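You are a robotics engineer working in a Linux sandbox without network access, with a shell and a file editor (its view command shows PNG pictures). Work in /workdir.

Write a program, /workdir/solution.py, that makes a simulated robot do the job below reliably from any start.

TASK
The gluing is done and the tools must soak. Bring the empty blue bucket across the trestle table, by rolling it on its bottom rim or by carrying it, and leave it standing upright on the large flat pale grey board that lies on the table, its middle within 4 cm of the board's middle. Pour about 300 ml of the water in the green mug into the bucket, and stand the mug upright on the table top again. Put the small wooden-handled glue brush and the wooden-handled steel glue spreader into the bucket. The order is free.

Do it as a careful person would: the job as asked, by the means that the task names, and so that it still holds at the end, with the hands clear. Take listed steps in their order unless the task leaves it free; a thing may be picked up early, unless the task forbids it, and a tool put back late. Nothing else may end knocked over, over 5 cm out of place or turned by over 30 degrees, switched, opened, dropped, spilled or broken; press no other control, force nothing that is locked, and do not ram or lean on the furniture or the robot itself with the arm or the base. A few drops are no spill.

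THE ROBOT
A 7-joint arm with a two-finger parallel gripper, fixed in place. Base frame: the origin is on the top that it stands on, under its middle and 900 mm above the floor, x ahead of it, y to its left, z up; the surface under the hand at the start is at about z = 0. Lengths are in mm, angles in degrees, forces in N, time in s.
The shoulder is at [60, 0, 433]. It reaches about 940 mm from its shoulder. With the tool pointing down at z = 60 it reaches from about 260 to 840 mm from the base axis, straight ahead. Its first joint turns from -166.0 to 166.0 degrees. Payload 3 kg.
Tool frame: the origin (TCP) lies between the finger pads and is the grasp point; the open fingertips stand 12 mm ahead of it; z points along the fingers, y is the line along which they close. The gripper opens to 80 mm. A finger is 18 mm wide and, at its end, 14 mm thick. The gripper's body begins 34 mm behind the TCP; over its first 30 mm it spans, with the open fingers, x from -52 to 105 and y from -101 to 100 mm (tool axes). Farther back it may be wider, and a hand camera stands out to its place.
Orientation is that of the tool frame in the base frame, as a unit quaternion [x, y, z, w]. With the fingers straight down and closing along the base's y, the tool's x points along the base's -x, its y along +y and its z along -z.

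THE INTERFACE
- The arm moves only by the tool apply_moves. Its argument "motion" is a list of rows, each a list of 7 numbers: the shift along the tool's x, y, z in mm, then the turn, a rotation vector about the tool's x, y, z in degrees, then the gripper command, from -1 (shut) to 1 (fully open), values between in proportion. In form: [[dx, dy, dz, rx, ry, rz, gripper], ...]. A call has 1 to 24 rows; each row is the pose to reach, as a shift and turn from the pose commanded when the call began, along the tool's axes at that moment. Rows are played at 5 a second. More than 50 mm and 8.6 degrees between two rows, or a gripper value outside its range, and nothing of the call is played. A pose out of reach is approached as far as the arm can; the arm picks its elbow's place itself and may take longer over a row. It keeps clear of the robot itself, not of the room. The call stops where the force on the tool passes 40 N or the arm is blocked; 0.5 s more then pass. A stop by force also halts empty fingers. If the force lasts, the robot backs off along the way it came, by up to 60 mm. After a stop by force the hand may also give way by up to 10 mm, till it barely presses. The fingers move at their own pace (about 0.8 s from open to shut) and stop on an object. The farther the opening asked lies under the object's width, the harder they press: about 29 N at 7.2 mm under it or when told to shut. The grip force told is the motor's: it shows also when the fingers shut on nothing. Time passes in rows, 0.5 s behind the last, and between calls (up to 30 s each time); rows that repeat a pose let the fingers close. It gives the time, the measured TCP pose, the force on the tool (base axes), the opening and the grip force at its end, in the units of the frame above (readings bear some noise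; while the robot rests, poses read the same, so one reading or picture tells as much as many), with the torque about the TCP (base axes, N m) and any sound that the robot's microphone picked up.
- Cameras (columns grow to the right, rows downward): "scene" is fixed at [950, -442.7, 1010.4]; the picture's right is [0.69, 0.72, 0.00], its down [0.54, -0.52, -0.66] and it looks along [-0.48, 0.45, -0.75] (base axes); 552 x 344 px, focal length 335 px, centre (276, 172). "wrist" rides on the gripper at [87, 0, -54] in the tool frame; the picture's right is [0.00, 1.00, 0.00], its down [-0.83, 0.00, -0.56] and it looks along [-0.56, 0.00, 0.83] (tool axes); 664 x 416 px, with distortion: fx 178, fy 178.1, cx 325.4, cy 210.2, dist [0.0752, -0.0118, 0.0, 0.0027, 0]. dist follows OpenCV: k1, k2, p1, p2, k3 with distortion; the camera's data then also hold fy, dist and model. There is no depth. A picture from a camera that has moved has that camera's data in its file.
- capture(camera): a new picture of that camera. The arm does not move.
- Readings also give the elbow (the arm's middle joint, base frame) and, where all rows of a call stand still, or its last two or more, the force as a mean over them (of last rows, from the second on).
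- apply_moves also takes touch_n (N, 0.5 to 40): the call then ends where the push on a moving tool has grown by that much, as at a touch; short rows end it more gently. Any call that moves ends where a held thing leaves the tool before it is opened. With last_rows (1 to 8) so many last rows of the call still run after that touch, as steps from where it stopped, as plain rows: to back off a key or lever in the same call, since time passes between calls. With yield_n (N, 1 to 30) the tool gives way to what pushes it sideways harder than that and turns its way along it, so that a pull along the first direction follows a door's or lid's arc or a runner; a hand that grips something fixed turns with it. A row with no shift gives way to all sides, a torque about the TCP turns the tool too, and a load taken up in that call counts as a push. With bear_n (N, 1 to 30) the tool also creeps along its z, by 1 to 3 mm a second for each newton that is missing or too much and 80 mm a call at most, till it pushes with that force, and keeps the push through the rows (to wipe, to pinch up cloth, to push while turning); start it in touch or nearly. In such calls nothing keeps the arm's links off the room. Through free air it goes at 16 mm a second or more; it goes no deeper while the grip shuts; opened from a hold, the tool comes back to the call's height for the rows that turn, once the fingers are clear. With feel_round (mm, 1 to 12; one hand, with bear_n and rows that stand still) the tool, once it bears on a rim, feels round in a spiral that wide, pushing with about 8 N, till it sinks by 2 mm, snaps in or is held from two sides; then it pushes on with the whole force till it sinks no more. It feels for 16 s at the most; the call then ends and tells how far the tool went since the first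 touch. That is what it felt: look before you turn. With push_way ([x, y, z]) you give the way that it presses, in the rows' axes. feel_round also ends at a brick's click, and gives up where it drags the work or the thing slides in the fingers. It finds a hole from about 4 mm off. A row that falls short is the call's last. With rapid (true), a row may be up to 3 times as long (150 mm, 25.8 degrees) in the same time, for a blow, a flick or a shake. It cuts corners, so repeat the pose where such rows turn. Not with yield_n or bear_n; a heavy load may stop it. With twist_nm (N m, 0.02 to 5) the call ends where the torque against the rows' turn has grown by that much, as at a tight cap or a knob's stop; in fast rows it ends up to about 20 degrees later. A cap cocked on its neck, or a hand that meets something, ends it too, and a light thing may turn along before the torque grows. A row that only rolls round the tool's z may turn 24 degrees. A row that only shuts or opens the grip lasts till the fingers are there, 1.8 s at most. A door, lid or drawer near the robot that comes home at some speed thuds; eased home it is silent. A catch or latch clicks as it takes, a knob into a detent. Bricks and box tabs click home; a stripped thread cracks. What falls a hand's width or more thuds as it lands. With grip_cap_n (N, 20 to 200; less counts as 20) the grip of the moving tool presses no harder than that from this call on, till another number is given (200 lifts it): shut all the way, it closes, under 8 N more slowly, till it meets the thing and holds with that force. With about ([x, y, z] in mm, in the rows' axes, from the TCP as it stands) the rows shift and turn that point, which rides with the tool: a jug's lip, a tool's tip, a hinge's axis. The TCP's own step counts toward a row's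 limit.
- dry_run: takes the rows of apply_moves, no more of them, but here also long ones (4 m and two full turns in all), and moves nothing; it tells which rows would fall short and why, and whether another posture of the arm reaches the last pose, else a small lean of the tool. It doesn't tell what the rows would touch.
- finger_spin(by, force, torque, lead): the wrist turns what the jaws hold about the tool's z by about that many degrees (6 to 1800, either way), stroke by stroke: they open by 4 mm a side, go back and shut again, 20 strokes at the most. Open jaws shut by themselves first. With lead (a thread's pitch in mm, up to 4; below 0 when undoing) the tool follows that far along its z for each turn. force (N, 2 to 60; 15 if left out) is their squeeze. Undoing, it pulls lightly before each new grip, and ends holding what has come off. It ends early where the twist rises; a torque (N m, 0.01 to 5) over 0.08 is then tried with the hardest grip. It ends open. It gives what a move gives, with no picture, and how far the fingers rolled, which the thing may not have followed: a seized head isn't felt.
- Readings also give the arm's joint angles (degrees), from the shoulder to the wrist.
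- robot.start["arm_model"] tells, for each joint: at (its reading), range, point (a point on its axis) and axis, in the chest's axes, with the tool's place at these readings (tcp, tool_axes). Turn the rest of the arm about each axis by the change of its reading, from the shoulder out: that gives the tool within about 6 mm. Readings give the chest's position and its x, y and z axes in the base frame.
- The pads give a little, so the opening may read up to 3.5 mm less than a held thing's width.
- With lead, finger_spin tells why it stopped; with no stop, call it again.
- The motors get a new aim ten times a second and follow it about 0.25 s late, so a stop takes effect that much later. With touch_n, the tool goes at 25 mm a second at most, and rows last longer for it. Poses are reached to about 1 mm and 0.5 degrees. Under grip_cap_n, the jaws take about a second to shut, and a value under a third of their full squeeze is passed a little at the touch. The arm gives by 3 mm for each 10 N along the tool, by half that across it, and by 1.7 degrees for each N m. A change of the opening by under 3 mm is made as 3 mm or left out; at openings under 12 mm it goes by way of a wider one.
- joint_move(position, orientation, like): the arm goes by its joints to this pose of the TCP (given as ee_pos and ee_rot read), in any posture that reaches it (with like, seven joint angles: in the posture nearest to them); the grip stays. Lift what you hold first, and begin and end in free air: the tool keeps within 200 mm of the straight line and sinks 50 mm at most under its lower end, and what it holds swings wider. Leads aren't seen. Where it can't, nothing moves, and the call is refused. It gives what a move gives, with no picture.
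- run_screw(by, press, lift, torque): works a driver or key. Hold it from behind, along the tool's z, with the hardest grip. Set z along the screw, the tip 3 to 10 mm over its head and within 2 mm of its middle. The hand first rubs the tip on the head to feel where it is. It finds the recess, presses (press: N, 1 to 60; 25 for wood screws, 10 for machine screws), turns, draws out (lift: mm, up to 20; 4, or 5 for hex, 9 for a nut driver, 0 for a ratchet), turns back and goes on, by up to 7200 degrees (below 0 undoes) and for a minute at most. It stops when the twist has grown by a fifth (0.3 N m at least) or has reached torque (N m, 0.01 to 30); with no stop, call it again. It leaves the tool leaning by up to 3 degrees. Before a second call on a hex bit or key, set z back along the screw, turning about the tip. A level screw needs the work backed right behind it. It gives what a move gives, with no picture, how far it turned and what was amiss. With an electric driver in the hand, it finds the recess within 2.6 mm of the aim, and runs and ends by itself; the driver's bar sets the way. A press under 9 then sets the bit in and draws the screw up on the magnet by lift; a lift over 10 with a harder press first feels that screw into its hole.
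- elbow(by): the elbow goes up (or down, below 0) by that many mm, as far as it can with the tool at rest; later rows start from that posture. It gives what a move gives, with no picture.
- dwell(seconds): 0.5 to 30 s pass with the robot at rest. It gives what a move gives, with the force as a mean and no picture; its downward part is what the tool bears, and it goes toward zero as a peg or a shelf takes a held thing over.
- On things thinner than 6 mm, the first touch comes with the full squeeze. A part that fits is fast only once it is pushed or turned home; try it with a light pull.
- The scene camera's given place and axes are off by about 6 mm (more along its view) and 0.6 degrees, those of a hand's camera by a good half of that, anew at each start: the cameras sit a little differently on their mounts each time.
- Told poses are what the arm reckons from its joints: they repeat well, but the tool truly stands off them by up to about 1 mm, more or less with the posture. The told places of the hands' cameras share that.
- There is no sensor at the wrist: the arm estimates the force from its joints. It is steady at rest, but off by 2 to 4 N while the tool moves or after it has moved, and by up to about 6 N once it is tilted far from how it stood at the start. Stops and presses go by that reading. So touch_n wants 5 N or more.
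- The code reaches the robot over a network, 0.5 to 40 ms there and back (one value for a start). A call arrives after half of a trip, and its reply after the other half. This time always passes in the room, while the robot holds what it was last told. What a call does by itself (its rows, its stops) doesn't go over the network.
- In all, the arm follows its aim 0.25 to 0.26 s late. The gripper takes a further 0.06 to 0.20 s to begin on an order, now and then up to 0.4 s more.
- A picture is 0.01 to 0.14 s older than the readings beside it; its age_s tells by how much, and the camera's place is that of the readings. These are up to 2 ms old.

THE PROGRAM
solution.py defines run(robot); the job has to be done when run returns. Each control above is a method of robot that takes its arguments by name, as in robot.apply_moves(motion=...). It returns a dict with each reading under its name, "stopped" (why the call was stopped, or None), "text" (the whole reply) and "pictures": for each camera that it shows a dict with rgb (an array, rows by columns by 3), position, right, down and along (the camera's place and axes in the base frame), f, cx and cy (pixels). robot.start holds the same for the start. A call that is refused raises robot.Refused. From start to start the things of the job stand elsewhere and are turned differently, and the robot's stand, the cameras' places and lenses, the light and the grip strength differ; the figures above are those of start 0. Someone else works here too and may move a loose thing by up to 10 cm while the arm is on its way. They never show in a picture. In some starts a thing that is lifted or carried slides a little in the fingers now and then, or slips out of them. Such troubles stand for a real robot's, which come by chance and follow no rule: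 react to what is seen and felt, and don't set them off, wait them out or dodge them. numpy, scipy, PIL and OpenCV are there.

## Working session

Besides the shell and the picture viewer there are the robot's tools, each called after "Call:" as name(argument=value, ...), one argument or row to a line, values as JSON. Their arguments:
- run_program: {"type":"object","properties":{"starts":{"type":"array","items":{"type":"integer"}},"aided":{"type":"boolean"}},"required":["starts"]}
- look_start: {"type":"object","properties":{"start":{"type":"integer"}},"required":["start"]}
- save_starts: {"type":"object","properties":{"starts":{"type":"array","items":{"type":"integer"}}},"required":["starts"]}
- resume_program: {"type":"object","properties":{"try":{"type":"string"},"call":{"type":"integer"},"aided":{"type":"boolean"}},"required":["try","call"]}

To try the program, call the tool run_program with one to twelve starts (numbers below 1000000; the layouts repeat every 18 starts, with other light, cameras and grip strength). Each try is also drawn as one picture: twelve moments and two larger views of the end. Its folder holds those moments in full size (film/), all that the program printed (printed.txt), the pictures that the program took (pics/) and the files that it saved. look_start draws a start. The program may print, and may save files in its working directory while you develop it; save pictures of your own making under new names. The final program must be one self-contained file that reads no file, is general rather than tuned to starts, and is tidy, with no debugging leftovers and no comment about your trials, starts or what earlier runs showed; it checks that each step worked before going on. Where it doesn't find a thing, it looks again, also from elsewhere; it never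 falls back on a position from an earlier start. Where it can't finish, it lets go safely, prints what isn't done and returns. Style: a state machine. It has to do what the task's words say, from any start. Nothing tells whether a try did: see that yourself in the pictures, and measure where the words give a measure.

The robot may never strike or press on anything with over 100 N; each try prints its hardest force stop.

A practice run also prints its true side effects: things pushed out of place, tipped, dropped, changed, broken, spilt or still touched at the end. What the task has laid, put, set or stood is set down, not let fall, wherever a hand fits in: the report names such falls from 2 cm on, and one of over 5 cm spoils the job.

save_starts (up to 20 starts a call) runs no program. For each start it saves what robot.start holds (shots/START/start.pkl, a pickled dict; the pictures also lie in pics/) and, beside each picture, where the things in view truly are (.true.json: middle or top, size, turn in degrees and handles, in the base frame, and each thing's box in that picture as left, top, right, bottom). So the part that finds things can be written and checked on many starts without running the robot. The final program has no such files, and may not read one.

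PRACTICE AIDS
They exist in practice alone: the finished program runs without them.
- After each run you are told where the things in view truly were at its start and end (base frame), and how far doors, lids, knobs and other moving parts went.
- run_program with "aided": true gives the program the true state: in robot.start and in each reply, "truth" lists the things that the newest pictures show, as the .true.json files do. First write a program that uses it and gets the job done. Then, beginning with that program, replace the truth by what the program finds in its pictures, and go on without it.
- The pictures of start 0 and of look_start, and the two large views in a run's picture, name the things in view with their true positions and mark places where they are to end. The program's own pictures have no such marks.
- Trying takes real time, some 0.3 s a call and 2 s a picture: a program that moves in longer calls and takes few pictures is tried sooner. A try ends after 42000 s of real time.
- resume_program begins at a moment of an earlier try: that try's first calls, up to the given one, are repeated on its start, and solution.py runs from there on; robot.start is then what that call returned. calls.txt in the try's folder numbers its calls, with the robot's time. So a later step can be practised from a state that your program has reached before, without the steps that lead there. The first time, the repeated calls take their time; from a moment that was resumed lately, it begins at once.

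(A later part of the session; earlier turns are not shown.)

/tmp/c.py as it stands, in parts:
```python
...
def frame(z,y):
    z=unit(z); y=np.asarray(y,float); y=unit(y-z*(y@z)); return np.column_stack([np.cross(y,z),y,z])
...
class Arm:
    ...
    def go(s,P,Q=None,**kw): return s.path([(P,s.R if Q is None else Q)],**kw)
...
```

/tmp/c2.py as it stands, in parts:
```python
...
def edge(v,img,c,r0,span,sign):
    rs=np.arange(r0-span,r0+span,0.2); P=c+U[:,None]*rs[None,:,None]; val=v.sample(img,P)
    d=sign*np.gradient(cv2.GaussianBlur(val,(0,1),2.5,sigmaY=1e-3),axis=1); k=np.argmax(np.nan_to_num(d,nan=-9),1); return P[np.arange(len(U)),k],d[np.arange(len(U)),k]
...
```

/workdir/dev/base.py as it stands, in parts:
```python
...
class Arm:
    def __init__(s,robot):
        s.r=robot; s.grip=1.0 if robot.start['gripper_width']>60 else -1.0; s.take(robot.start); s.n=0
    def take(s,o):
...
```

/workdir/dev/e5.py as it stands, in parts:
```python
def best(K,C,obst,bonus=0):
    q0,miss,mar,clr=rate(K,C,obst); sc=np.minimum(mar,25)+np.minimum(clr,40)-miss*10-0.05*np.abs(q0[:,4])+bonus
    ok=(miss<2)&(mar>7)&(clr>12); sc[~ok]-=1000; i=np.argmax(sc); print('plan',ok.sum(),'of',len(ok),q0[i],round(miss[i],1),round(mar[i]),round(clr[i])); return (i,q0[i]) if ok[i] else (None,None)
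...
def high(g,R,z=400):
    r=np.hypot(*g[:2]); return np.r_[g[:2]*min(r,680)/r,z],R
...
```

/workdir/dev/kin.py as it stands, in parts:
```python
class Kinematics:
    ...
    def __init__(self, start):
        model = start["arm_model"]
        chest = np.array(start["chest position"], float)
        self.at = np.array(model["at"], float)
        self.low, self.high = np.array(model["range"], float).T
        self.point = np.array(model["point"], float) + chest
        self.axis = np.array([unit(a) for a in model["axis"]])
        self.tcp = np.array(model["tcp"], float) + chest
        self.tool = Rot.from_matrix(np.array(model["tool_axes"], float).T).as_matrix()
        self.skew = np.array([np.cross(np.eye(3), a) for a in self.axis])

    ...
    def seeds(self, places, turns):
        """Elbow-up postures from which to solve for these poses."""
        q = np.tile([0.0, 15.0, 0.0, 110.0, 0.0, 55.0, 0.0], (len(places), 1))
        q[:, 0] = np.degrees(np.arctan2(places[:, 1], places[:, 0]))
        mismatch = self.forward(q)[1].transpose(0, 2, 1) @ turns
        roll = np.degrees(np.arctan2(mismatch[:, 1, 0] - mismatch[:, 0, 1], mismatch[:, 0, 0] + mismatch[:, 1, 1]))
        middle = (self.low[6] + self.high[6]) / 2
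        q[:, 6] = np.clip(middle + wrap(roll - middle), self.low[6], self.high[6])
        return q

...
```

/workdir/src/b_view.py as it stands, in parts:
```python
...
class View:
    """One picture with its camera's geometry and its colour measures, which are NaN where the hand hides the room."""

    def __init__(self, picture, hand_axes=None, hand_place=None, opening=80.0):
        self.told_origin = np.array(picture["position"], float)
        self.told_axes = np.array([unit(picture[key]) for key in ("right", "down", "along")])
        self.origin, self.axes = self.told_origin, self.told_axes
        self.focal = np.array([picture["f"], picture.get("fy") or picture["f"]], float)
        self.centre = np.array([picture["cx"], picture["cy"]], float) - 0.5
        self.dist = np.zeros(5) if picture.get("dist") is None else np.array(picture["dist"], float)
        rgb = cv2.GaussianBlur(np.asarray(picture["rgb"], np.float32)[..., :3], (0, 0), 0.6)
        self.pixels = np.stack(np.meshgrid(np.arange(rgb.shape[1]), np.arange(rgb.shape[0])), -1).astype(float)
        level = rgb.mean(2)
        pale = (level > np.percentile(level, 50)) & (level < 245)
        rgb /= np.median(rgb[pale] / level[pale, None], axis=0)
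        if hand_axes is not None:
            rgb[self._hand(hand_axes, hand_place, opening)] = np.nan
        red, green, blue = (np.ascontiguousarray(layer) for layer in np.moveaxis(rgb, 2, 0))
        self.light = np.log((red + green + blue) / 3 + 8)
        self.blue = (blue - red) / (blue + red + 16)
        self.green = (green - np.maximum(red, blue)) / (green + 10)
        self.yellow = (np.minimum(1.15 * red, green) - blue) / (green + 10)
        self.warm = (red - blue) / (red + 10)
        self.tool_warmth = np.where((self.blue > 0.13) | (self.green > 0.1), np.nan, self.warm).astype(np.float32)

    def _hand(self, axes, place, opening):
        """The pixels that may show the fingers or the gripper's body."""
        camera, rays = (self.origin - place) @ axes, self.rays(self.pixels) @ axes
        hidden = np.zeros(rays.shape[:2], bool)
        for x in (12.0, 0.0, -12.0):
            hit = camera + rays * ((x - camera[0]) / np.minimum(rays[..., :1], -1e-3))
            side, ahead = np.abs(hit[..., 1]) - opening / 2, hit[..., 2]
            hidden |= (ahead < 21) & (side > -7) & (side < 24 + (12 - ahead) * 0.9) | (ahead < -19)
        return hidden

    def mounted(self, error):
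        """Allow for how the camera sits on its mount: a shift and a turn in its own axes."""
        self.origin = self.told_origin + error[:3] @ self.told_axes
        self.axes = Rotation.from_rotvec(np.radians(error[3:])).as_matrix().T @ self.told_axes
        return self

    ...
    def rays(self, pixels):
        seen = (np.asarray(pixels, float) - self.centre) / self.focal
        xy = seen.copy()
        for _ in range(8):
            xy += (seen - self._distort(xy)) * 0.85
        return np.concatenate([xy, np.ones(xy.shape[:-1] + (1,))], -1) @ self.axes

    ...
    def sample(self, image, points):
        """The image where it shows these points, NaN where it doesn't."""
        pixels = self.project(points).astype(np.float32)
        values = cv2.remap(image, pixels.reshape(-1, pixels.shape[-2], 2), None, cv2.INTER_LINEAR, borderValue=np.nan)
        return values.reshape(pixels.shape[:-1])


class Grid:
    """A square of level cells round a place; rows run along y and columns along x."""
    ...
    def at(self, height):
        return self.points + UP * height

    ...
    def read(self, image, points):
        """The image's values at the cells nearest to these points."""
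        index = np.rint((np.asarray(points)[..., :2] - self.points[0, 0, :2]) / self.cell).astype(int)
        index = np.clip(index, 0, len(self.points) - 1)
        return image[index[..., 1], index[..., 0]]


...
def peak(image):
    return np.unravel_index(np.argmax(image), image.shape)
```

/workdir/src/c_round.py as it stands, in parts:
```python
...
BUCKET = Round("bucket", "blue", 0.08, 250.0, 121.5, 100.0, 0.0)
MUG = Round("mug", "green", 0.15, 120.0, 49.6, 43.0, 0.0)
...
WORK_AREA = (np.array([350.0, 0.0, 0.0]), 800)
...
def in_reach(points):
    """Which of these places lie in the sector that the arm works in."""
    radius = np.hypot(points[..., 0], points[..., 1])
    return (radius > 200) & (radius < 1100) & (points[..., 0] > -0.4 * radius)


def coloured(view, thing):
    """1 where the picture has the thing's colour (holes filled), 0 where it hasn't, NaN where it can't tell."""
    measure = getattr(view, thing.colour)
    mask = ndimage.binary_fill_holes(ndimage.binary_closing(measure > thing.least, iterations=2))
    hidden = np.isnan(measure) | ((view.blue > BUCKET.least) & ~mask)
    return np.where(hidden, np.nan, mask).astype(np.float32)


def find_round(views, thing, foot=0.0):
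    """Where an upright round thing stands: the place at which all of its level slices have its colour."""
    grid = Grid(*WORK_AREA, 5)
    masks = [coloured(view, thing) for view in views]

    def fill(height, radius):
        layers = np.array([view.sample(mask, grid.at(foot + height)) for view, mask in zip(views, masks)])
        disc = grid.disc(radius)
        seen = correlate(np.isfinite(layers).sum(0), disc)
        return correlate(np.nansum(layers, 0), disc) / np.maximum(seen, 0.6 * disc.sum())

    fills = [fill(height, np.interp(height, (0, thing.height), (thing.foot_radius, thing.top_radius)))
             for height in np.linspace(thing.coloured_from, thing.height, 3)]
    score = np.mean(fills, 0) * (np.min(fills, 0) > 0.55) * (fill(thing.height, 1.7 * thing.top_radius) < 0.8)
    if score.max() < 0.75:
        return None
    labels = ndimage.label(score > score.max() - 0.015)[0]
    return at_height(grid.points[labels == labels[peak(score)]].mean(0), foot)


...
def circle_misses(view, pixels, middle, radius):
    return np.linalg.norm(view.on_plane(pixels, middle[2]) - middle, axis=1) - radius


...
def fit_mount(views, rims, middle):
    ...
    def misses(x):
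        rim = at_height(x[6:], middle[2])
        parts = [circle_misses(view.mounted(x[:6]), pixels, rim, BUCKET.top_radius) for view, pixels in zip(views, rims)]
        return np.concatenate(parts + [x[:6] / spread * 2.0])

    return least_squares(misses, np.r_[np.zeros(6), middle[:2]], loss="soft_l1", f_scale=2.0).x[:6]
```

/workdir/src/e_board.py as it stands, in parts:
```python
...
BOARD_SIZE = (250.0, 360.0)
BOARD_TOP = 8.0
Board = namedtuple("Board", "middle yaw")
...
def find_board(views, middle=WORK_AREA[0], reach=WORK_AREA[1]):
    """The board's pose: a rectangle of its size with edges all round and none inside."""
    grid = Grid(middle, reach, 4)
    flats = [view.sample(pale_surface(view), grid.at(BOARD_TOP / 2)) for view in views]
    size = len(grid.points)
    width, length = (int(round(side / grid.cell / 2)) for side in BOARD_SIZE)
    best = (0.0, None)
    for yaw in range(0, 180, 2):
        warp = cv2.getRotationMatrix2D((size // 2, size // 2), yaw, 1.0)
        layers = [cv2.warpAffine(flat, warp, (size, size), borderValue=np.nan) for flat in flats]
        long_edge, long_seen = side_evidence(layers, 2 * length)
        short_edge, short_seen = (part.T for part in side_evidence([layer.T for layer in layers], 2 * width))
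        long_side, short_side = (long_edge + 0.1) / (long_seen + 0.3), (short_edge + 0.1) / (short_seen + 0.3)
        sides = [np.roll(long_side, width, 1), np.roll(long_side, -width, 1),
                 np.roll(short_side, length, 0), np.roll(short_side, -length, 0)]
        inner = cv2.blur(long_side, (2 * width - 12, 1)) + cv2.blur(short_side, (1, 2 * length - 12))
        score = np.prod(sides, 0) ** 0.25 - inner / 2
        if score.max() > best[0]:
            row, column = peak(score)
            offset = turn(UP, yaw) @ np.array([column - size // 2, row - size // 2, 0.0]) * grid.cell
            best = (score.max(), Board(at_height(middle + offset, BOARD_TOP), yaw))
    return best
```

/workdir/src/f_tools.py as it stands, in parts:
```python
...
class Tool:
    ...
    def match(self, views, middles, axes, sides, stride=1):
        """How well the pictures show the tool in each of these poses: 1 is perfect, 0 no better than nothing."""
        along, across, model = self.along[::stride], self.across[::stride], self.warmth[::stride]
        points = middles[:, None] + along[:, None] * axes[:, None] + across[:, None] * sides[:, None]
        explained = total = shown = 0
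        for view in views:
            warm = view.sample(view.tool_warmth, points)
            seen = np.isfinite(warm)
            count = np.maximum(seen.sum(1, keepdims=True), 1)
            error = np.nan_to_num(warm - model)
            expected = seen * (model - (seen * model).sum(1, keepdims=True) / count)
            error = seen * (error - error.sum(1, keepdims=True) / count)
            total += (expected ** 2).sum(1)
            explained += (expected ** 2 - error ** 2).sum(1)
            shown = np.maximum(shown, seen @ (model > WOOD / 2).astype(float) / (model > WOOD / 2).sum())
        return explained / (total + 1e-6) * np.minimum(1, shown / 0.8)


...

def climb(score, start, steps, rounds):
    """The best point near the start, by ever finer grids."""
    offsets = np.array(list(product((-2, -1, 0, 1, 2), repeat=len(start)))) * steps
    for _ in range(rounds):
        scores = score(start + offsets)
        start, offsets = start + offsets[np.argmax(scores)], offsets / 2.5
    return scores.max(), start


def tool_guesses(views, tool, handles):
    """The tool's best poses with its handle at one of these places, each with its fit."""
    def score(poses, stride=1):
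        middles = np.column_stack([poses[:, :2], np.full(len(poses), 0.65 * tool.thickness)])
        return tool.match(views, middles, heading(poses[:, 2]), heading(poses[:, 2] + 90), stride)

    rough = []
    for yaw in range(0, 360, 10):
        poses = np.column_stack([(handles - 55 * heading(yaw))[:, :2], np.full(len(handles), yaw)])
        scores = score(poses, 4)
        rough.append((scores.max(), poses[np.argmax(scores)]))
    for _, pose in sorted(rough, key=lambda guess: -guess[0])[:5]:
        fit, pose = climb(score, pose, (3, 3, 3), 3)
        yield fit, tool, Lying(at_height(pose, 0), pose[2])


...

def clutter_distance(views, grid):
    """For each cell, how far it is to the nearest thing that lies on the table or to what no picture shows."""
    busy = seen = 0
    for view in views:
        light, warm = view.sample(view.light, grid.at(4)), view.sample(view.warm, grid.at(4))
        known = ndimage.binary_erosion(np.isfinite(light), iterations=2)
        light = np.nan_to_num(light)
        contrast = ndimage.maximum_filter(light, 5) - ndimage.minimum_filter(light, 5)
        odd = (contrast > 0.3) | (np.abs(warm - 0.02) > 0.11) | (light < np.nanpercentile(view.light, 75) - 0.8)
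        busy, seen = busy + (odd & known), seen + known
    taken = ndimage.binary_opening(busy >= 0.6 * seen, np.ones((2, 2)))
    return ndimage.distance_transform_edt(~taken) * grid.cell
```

```bash
cd /workdir/src && cat > a_head.py <<'EOF'
"""Stand the bucket on the board, pour 300 ml of water into it and put the two glue tools in to soak.

Lengths are in mm, angles in degrees, places in the robot's base frame.
"""
from collections import Counter, namedtuple
from itertools import product

import cv2
import numpy as np
from scipy import ndimage
from scipy.optimize import least_squares
from scipy.spatial.transform import Rotation


class Setback(Exception):
    """A step didn't go as it should."""


# ---------------------------------------------------------------- geometry

UP = np.array([0.0, 0.0, 1.0])
Pose = namedtuple("Pose", "place axes")


def unit(vector):
    vector = np.asarray(vector, float)
    return vector / np.linalg.norm(vector)


def wrap(angle):
    return (angle + 180) % 360 - 180


def heading(angle):
    """The level unit vector (or vectors) at this angle from the x axis."""
    angle = np.radians(angle)
    return np.stack([np.cos(angle), np.sin(angle), 0 * angle], -1)


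def bearing(vector):
    return float(np.degrees(np.arctan2(vector[1], vector[0])))


def span(vectors):
    """The level length of a vector (or of vectors)."""
    return np.hypot(vectors[..., 0], vectors[..., 1])


def at_height(place, height):
    return np.array([place[0], place[1], height], float)


def turn(axis, angle):
    return Rotation.from_rotvec(unit(axis) * np.radians(angle)).as_matrix()


def turn_between(start, end):
    """The rotation vector, in degrees and in the first axes, that leads from them to the second."""
    return np.degrees(Rotation.from_matrix(start.T @ end).as_rotvec())


def pointing(yaw, lean=0.0):
    """Hand axes with the fingers leaning from straight down toward yaw and the camera on the other side."""
    sine, cosine = np.sin(np.radians(lean)), np.cos(np.radians(lean))
    way = heading(yaw)
    return np.column_stack([-cosine * way - sine * UP, [-way[1], way[0], 0.0], sine * way - cosine * UP])


def raised(pose, by):
    return Pose(pose.place + UP * by, pose.axes)


def overhead(pose, height):
    """The pose taken up to this height, and drawn in where it lies too far out to be reached there."""
    return Pose(at_height(pose.place * min(1.0, 660 / span(pose.place)), height), pose.axes)


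def straight(start, end, count):
    """Even steps from one pose to another."""
    rotation = np.radians(turn_between(start.axes, end.axes))
    return [Pose(start.place + (end.place - start.place) * part,
                 start.axes @ Rotation.from_rotvec(rotation * part).as_matrix())
            for part in np.arange(1, count + 1) / count]


def swing(start, end, count):
    """Even steps from one pose to another on an arc round the robot."""
    first, last = ((bearing(pose.place), span(pose.place)) for pose in (start, end))
    polar = np.linspace(first, last, count + 1)[1:]
    return [Pose(at_height(heading(angle) * radius, pose.place[2]), pose.axes)
            for (angle, radius), pose in zip(polar, straight(start, end, count))]


def climb(score, start, steps, rounds):
    """The best score near the start and where it is, by ever finer grids."""
    offsets = np.array(list(product((-2, -1, 0, 1, 2), repeat=len(start)))) * np.asarray(steps, float)
    for _ in range(rounds):
        scores = score(start + offsets)
        start, offsets = start + offsets[np.argmax(scores)], offsets / 2.5
    return scores.max(), start

EOF
python - <<'EOF'
s=open('b_view.py').read()
s=s.replace("def __init__(self, picture, hand_axes=None, hand_place=None, opening=80.0):","def __init__(self, picture, hand=None, opening=0.0):")
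s=s.replace("""        if hand_axes is not None:
            rgb[self._hand(hand_axes, hand_place, opening)] = np.nan""","""        self.hand = hand
        if hand is not None:
            rgb[self._behind_hand(opening)] = np.nan""")
s=s.replace("def _hand(self, axes, place, opening):","def _behind_hand(self, opening):")
s=s.replace("camera, rays = (self.origin - place) @ axes, self.rays(self.pixels) @ axes","camera, rays = (self.origin - self.hand.place) @ self.hand.axes, self.rays(self.pixels) @ self.hand.axes")
s=s.replace("""        self.tool_warmth = np.where((self.blue > 0.13) | (self.green > 0.1), np.nan, self.warm).astype(np.float32)
""","""        self.tool_warmth = np.where(self.green > 0.1, np.nan, np.maximum(self.warm, -0.07)).astype(np.float32)
""")
open('b_view.py','w').write(s)

s=open('c_round.py').read()
s=s.replace("""    radius = np.hypot(points[..., 0], points[..., 1])
    return (radius > 200) & (radius < 1100) & (points[..., 0] > -0.4 * radius)""","""    return (span(points) > 200) & (span(points) < 1100) & (points[..., 0] > -0.4 * span(points))""")
s=s.replace("hidden = np.isnan(measure) | ((view.blue > BUCKET.least) & ~mask)","hidden = np.isnan(measure) | (((view.blue > BUCKET.least) | (view.green > MUG.least)) & ~mask)")
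s=s.replace("""    score = np.mean(fills, 0) * (np.min(fills, 0) > 0.55) * (fill(thing.height, 1.7 * thing.top_radius) < 0.8)
""","""    stands_out = fill(thing.height, 1.7 * thing.top_radius) < 0.8
    score = np.mean(fills, 0) * (np.min(fills, 0) > 0.55) * stands_out * in_reach(grid.points)
""")
s=s.replace('''def find_round(views, thing, foot=0.0):
    """Where an upright round thing stands: the place at which all of its level slices have its colour."""''','''def find_round(views, thing):
    """Where an upright round thing stands: the place at which all of its level slices have its colour."""''')
s=s.replace("grid.at(foot + height)","grid.at(height)").replace("return at_height(grid.points[labels == labels[peak(score)]].mean(0), foot)","return grid.points[labels == labels[peak(score)]].mean(0)")
s=s.replace("""        parts = [circle_misses(view.mounted(x[:6]), pixels, rim, BUCKET.top_radius) for view, pixels in zip(views, rims)]
""","""        parts = [circle_misses(view.mounted(x[:6]), pixels, rim, BUCKET.top_radius)
                 for view, pixels in zip(views, rims)]
""")
s+='''
class Outline:
    """A round thing's patch in one picture, to be held against the outline that it would have in a given pose."""

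    def __init__(self, view, thing):
        mask = coloured(view, thing)[::5, ::5]
        labels, count = ndimage.label(mask == 1)
        areas = np.bincount(labels.ravel(), minlength=count + 2) * (np.arange(count + 2) > 0)
        known = np.isfinite(mask)
        self.patch = (areas[labels] > 0.15 * areas.max())[known]
        self.rays = view.rays(view.pixels[::5, ::5][known])
        self.origin, self.thing = view.origin, thing

    def overlap(self, feet, axes):
        """For each pose, the share that patch and outline have in common."""
        thing, eye = self.thing, self.origin - feet
        taper = (thing.top_radius - thing.foot_radius) / thing.height
        eye_height, rise = (eye * axes).sum(1, keepdims=True), axes @ self.rays.T + 1e-9
        eye_radius = thing.foot_radius + taper * eye_height
        a = (self.rays ** 2).sum(1) - rise ** 2 * (1 + taper ** 2)
        b = eye @ self.rays.T - rise * (eye_height + taper * eye_radius)
        c = (eye ** 2).sum(1, keepdims=True) - eye_height ** 2 - eye_radius ** 2
        ends = -eye_height / rise, (thing.height - eye_height) / rise
        near, far = np.maximum(np.minimum(*ends), 0), np.maximum(*ends)
        inside = (far > near) & np.any([(a * t + 2 * b) * t + c < 0 for t in (near, far, np.clip(-b / a, near, far))], 0)
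        return (inside & self.patch).sum(1) / np.maximum((inside | self.patch).sum(1), 1)


def stands_at(view, thing, foot, within):
    """Whether the picture shows the thing upright with its foot this near to the given place."""
    outline = Outline(view, thing)

    def overlap(shifts):
        return outline.overlap(foot + np.pad(shifts, ((0, 0), (0, 1))), np.tile(UP, (len(shifts), 1)))

    fit, shift = climb(overlap, np.zeros(2), (within, within), 2)
    return fit > 0.7 and span(shift) < within


def hang_in_hand(view, thing, foot):
    """How a thing hangs from a pinch on its wall, against its foot's place in the hand's axes when it was gripped.

    Gives the fit, how far it has slid out, how far it has swung round the pads and how far it tilts across them.
    """
    outline, hand = Outline(view, thing), view.hand

    def overlap(guesses):
        swings = hand.axes @ Rotation.from_euler("xy", guesses[:, [2, 1]], degrees=True).as_matrix()
        feet = hand.place + (swings @ (foot + UP * guesses[:, :1])[..., None])[..., 0]
        return outline.overlap(feet, -swings[..., 2])

    fit, found = climb(overlap, np.array([6.0, 0.0, 0.0]), (6, 6, 6), 3)
    return fit, *found

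'''
open('c_round.py','w').write(s)

s=open('e_board.py').read()
s=s.replace('''    """The board's pose: a rectangle of its size with edges all round and none inside."""''','''    """The board's pose, or None: a rectangle of its size with edges all round and none inside."""''')
s=s.replace("best = (0.0, None)","best, board = 0.45, None").replace("score.max() > best[0]","score.max() > best")
s=s.replace("best = (score.max(), Board(at_height(middle + offset, BOARD_TOP), yaw))\n    return best","best, board = score.max(), Board(at_height(middle + offset, BOARD_TOP), yaw)\n    return board")
s+='''
def board_gap(board, places):
    """How far these places lie outside the board's edge."""
    outside = np.abs((places - board.middle) @ turn(UP, board.yaw))[..., :2] - np.array(BOARD_SIZE) / 2
    return outside.max(-1)

'''
open('e_board.py','w').write(s)

s=open('f_tools.py').read()
i=s.index('def climb('); j=s.index('def tool_guesses(')
s=s[:i]+s[j:]
i=s.index('def clutter_distance(')
s=s[:i]+'''def tool_in_hand(view, tool, station, slant):
    """The fit, the tip's place in the hand's axes and the slant from the fingers' line of a tool held by its end."""
    hand = view.hand

    def in_hand(guesses):
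        slants = np.radians(guesses[:, :1])
        forward = np.hstack([np.sin(slants), 0 * slants, np.cos(slants)])
        return forward * guesses[:, 1:2] + np.cross(forward, [0, -1, 0]) * guesses[:, 2:], forward

    def score(guesses):
        middles, forward = in_hand(guesses)
        sides = np.tile(hand.axes[:, 1], (len(guesses), 1))
        return tool.match([view], hand.place + middles @ hand.axes.T, -forward @ hand.axes.T, sides)

    fit, found = max((climb(score, np.array([slant - drop, station, 0.0]), (5, 6, 4), 3) for drop in (0, 22, 44)),
                     key=lambda result: result[0])
    middle, forward = (part[0] for part in in_hand(found[None]))
    return fit, middle + forward * tool.length / 2, found[0]


class Clutter:
    """Where on the table's plane something lies, or no picture shows what is there."""

    def __init__(self, views):
        self.grid = Grid(*WORK_AREA, 3)
        busy = seen = 0
        for view in views:
            light, warm = (view.sample(image, self.grid.at(4)) for image in (view.light, view.warm))
            known = ndimage.binary_erosion(np.isfinite(light), iterations=3)
            light = np.nan_to_num(light)
            contrast = ndimage.maximum_filter(light, 5) - ndimage.minimum_filter(light, 5)
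            odd = (contrast > 0.25) | (np.abs(warm - 0.02) > 0.11) | (light < np.nanpercentile(view.light, 75) - 0.8)
            busy, seen = busy + (odd & known), seen + known
        self.taken = ndimage.binary_opening(busy > np.minimum(0.5 * seen, 1.5) - (seen == 0), np.ones((2, 2)))
        self.distance = None
        self.leave_out([])

    def leave_out(self, discs):
        """Count these discs (middle, radius) as bare from now on."""
        for middle, radius in discs:
            self.taken &= span(self.grid.points - middle) > radius
        self.distance = ndimage.distance_transform_edt(~self.taken) * self.grid.cell

    def room(self, places):
        return self.grid.read(self.distance, places)

'''
open('f_tools.py','w').write(s)
EOF
cat > g_arm.py <<'EOF'

# ---------------------------------------------------------------- planning

Post = namedtuple("Post", "place radius height")
Option = namedtuple("Option", "poses bonus detail", defaults=(0.0, None))
Plan = namedtuple("Plan", "poses posture detail")
ROBOT_POSTS = [Post(np.array([-25.0, 40.0, 0.0]), 178, 102), Post(np.array([100.0, 170.0, 0.0]), 67, 102),
               Post(np.array([100.0, -90.0, 0.0]), 66, 102)]
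HAND_BALLS = np.array([[0, y, z, 28] for y in (-78, -39, 0, 39, 78) for z in (-58, -85)]
                      + [[0, 0, -130, 52], [0, 0, -190, 55], [0, 0, -240, 52], [87, 0, -62, 30], [-32, 0, -75, 28]],
                      float)


def gap(places, post):
    """How far these places are from an upright cylinder."""
    return np.hypot(np.maximum(0, span(places - post.place) - post.radius), np.maximum(0, places[..., 2] - post.height))


class Planner:
    """The arm's geometry, worked on many postures at once, to choose among ways of doing a step."""
    EASY = np.array([0.0, 0.0, 0.0, 110.0, 0.0, 70.0, -45.0])
    PULL = np.array([0.1, 0.1, 1.0, 0.1, 0.3, 0.1, 0.05])
    STRAIGHT_ELBOW = 30.0

    def __init__(self, start):
        model = start["arm_model"]
        chest = np.array(start["chest position"], float)
        self.at = np.array(model["at"], float)
        self.low, self.high = np.array(model["range"], float).T
        self.low[3] = max(self.low[3], self.STRAIGHT_ELBOW)
        self.point = np.array(model["point"], float) + chest
        self.axis = np.array([unit(axis) for axis in model["axis"]])
        self.tcp = np.array(model["tcp"], float) + chest
        self.tool = Rotation.from_matrix(np.array(model["tool_axes"], float).T).as_matrix()

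    def forward(self, postures):
        """The TCP's places, the hand's axes, and each joint's point and axis."""
        angles = np.radians(postures - self.at)[..., None, None]
        rotation, shift = np.tile(np.eye(3), (len(postures), 1, 1)), np.zeros((len(postures), 3))
        points, axes = [], []
        for joint, (point, axis) in enumerate(zip(self.point, self.axis)):
            points.append(rotation @ point + shift)
            axes.append(rotation @ axis)
            skew, angle = np.cross(np.eye(3), axis), angles[:, joint]
            rotation = rotation @ (np.eye(3) + np.sin(angle) * skew + (1 - np.cos(angle)) * (skew @ skew))
            shift = points[-1] - rotation @ point
        return rotation @ self.tcp + shift, rotation @ self.tool, np.stack(points, 1), np.stack(axes, 1)

    def solve(self, postures, places, turns, rounds, ease):
        """Postures near the given ones that reach the poses, and by how much they miss them."""
        for left in range(rounds, -1, -1):
            tcp, hand, points, axes = self.forward(postures)
            error = np.hstack([(places - tcp) / 300, Rotation.from_matrix(turns @ hand.transpose(0, 2, 1)).as_rotvec()])
            size = np.linalg.norm(error, axis=1)
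            if not left:
                break
            error *= np.minimum(1, 0.4 / (size + 1e-9))[:, None]
            rates = np.concatenate([np.cross(axes, tcp[:, None] - points) / 300, axes], 2)
            jacobian = rates.transpose(0, 2, 1)
            inverse = rates @ np.linalg.inv(jacobian @ rates + 1e-3 * np.eye(6))
            wish = self.PULL * (self.EASY - postures)
            wish += 3 * (np.maximum(0, self.low + 25 - postures) - np.maximum(0, postures - self.high + 25))
            wish = np.radians(wish)[..., None] * ease * (left > 3)
            step = wish + inverse @ (error[..., None] - jacobian @ wish)
            postures = np.clip(postures + np.degrees(step[..., 0]), self.low, self.high)
        return postures, size * 300

    def seeds(self, places, turns):
        """Elbow-up postures from which to solve for these poses."""
        postures = np.tile([0.0, 15.0, 0.0, 110.0, 0.0, 55.0, 0.0], (len(places), 1))
        postures[:, 0] = np.degrees(np.arctan2(places[:, 1], places[:, 0]))
        rest = self.forward(postures)[1].transpose(0, 2, 1) @ turns
        roll = np.degrees(np.arctan2(rest[:, 1, 0] - rest[:, 0, 1], rest[:, 0, 0] + rest[:, 1, 1]))
        middle = (self.low[6] + self.high[6]) / 2
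        postures[:, 6] = np.clip(middle + wrap(roll - middle), self.low[6], self.high[6])
        return postures

    def clearance(self, postures, posts):
        """How far the forearm, the wrist and the hand keep from the posts."""
        tcp, hand, points, axes = self.forward(postures)
        elbow, wrist = points[:, 3], points[:, 4]
        arm = [elbow + (wrist - elbow) * part for part in (0, 0.25, 0.5, 0.75, 1)]
        arm += [wrist + axes[:, 5] * 70, wrist - axes[:, 5] * 70]
        balls = np.concatenate([np.stack(arm, 1), tcp[:, None] + HAND_BALLS[:, :3] @ hand.transpose(0, 2, 1)], 1)
        radii = np.r_[80, 80, 80, 80, 65, 55, 55, HAND_BALLS[:, 3]]
        return np.min([(gap(balls, post) - radii).min(1) for post in posts], 0)

    def rank(self, options, posts):
        """Plans for those options whose poses the arm can follow with room to spare, the best first."""
        if not options:
            return []
        places, turns = (np.array([[pose[k] for pose in option.poses] for option in options]) for k in (0, 1))
        first, miss = self.solve(self.seeds(places[:, 0], turns[:, 0]), places[:, 0], turns[:, 0], 40, 0.1)
        postures, margin, clear = first, 25.0, 40.0
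        for k in range(places.shape[1]):
            before = postures
            postures, missed = self.solve(postures, places[:, k], turns[:, k], 10, 0.03)
            miss = np.maximum(miss, missed)
            margin = np.minimum(margin, np.minimum(postures - self.low, self.high - postures).min(1))
            for between in ((before + postures) / 2, postures):
                clear = np.minimum(clear, self.clearance(between, posts))
        score = margin + clear - 0.05 * np.abs(first[:, 4]) + [option.bonus for option in options]
        good = (miss < 2) & (margin > 7) & (clear > 12)
        return [Plan(options[k].poses, first[k], options[k].detail) for k in np.argsort(-score) if good[k]]

    def choose(self, options, posts, aim):
        plans = self.rank(options, posts)
        if not plans:
            raise Setback(f"there is no safe way to {aim}")
        return plans[0]


# ---------------------------------------------------------------- moving

CAMERA = np.array([87.0, 0.0, -54.0])
TRAVEL_HEIGHT = 400.0


class Arm:
    """The robot's controls in terms of base-frame poses, with each move checked."""

    def __init__(self, robot):
        self.robot = robot
        self.mount = None
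        self.pose = self.width = None
        self._note(robot.start)
        self.command = float(np.clip(self.width / 40 - 1, -1, 1))

    def _note(self, reply):
        self.pose = Pose(np.array(reply["ee_pos"], float), Rotation.from_quat(reply["ee_rot"]).as_matrix())
        self.width = reply["gripper_width"]
        return reply.get("stopped")

    def _play(self, poses, step, step_turn, **settings):
        """Move through the poses in rows of at most this size; gives the reason for a stop, if there was one."""
        rows, last = [], self.pose
        for pose in poses:
            size = max(np.linalg.norm(pose.place - last.place) / step,
                       np.linalg.norm(turn_between(last.axes, pose.axes)) / step_turn)
            rows += straight(last, pose, max(1, int(np.ceil(size))))
            last = pose
        for first in range(0, len(rows), 24):
            motion = [[*(row.place - self.pose.place) @ self.pose.axes, *turn_between(self.pose.axes, row.axes),
                       self.command] for row in rows[first:first + 24]]
            stopped = self._note(self.robot.apply_moves(motion=np.array(motion).tolist(), **settings))
            if stopped:
                return stopped
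            self._check_arrival(rows[first:first + 24][-1])
        return None

    def _check_arrival(self, pose):
        if (np.linalg.norm(pose.place - self.pose.place) > 15
                or np.linalg.norm(turn_between(self.pose.axes, pose.axes)) > 7):
            raise Setback("the arm fell short of its aim")

    def move(self, *poses, step=30.0, step_turn=6.0):
        stopped = self._play(poses, step, step_turn)
        if stopped:
            raise Setback(stopped)

    def feel(self, pose, force, step=5.0):
        """Move gently toward the pose until something pushes back with this force; gives the way left to go."""
        stopped = self._play([pose], step, 2.0, touch_n=force)
        if stopped and "as was asked" not in stopped:
            raise Setback(stopped)
        return float(np.linalg.norm(pose.place - self.pose.place)) if stopped else 0.0

    def reach(self, pose, within):
        """Feel the way to a pose that should be free."""
        if self.feel(pose, 8) > within and self.feel(pose, 8) > within:
            raise Setback("something is in the hand's way")

    def rise(self, height=TRAVEL_HEIGHT):
        if self.pose.place[2] < height - 10:
            self.move(raised(self.pose, min(80.0, height - self.pose.place[2])), overhead(self.pose, height))

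    def fly(self, plan, height=TRAVEL_HEIGHT):
        """Go up, and over the things by the joints to the plan's first pose."""
        pose = plan.poses[0]
        self.rise(height)
        stopped = self._note(self.robot.joint_move(
            position=pose.place.tolist(), orientation=Rotation.from_matrix(pose.axes).as_quat().tolist(),
            like=plan.posture.tolist()))
        if stopped:
            raise Setback(stopped)
        self._check_arrival(pose)

    def jaws(self, opening):
        self.command = opening / 40 - 1
        self._note(self.robot.apply_moves(motion=[[0, 0, 0, 0, 0, 0, self.command]] * (3 if opening else 5)))

    def wait(self, seconds):
        self._note(self.robot.dwell(seconds=seconds))

    def look(self):
        view = View(self.robot.capture(camera="wrist")["pictures"]["wrist"], self.pose, self.width)
        return view if self.mount is None else view.mounted(self.mount)

    def look_from_afar(self):
        return View(self.robot.capture(camera="scene")["pictures"]["scene"])


def camera_at(place, yaw, lean):
    """The hand's pose that puts its camera at this place."""
    axes = pointing(yaw, lean)
    return Pose(place - axes @ CAMERA, axes)

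EOF
```

```text
(no output)
```

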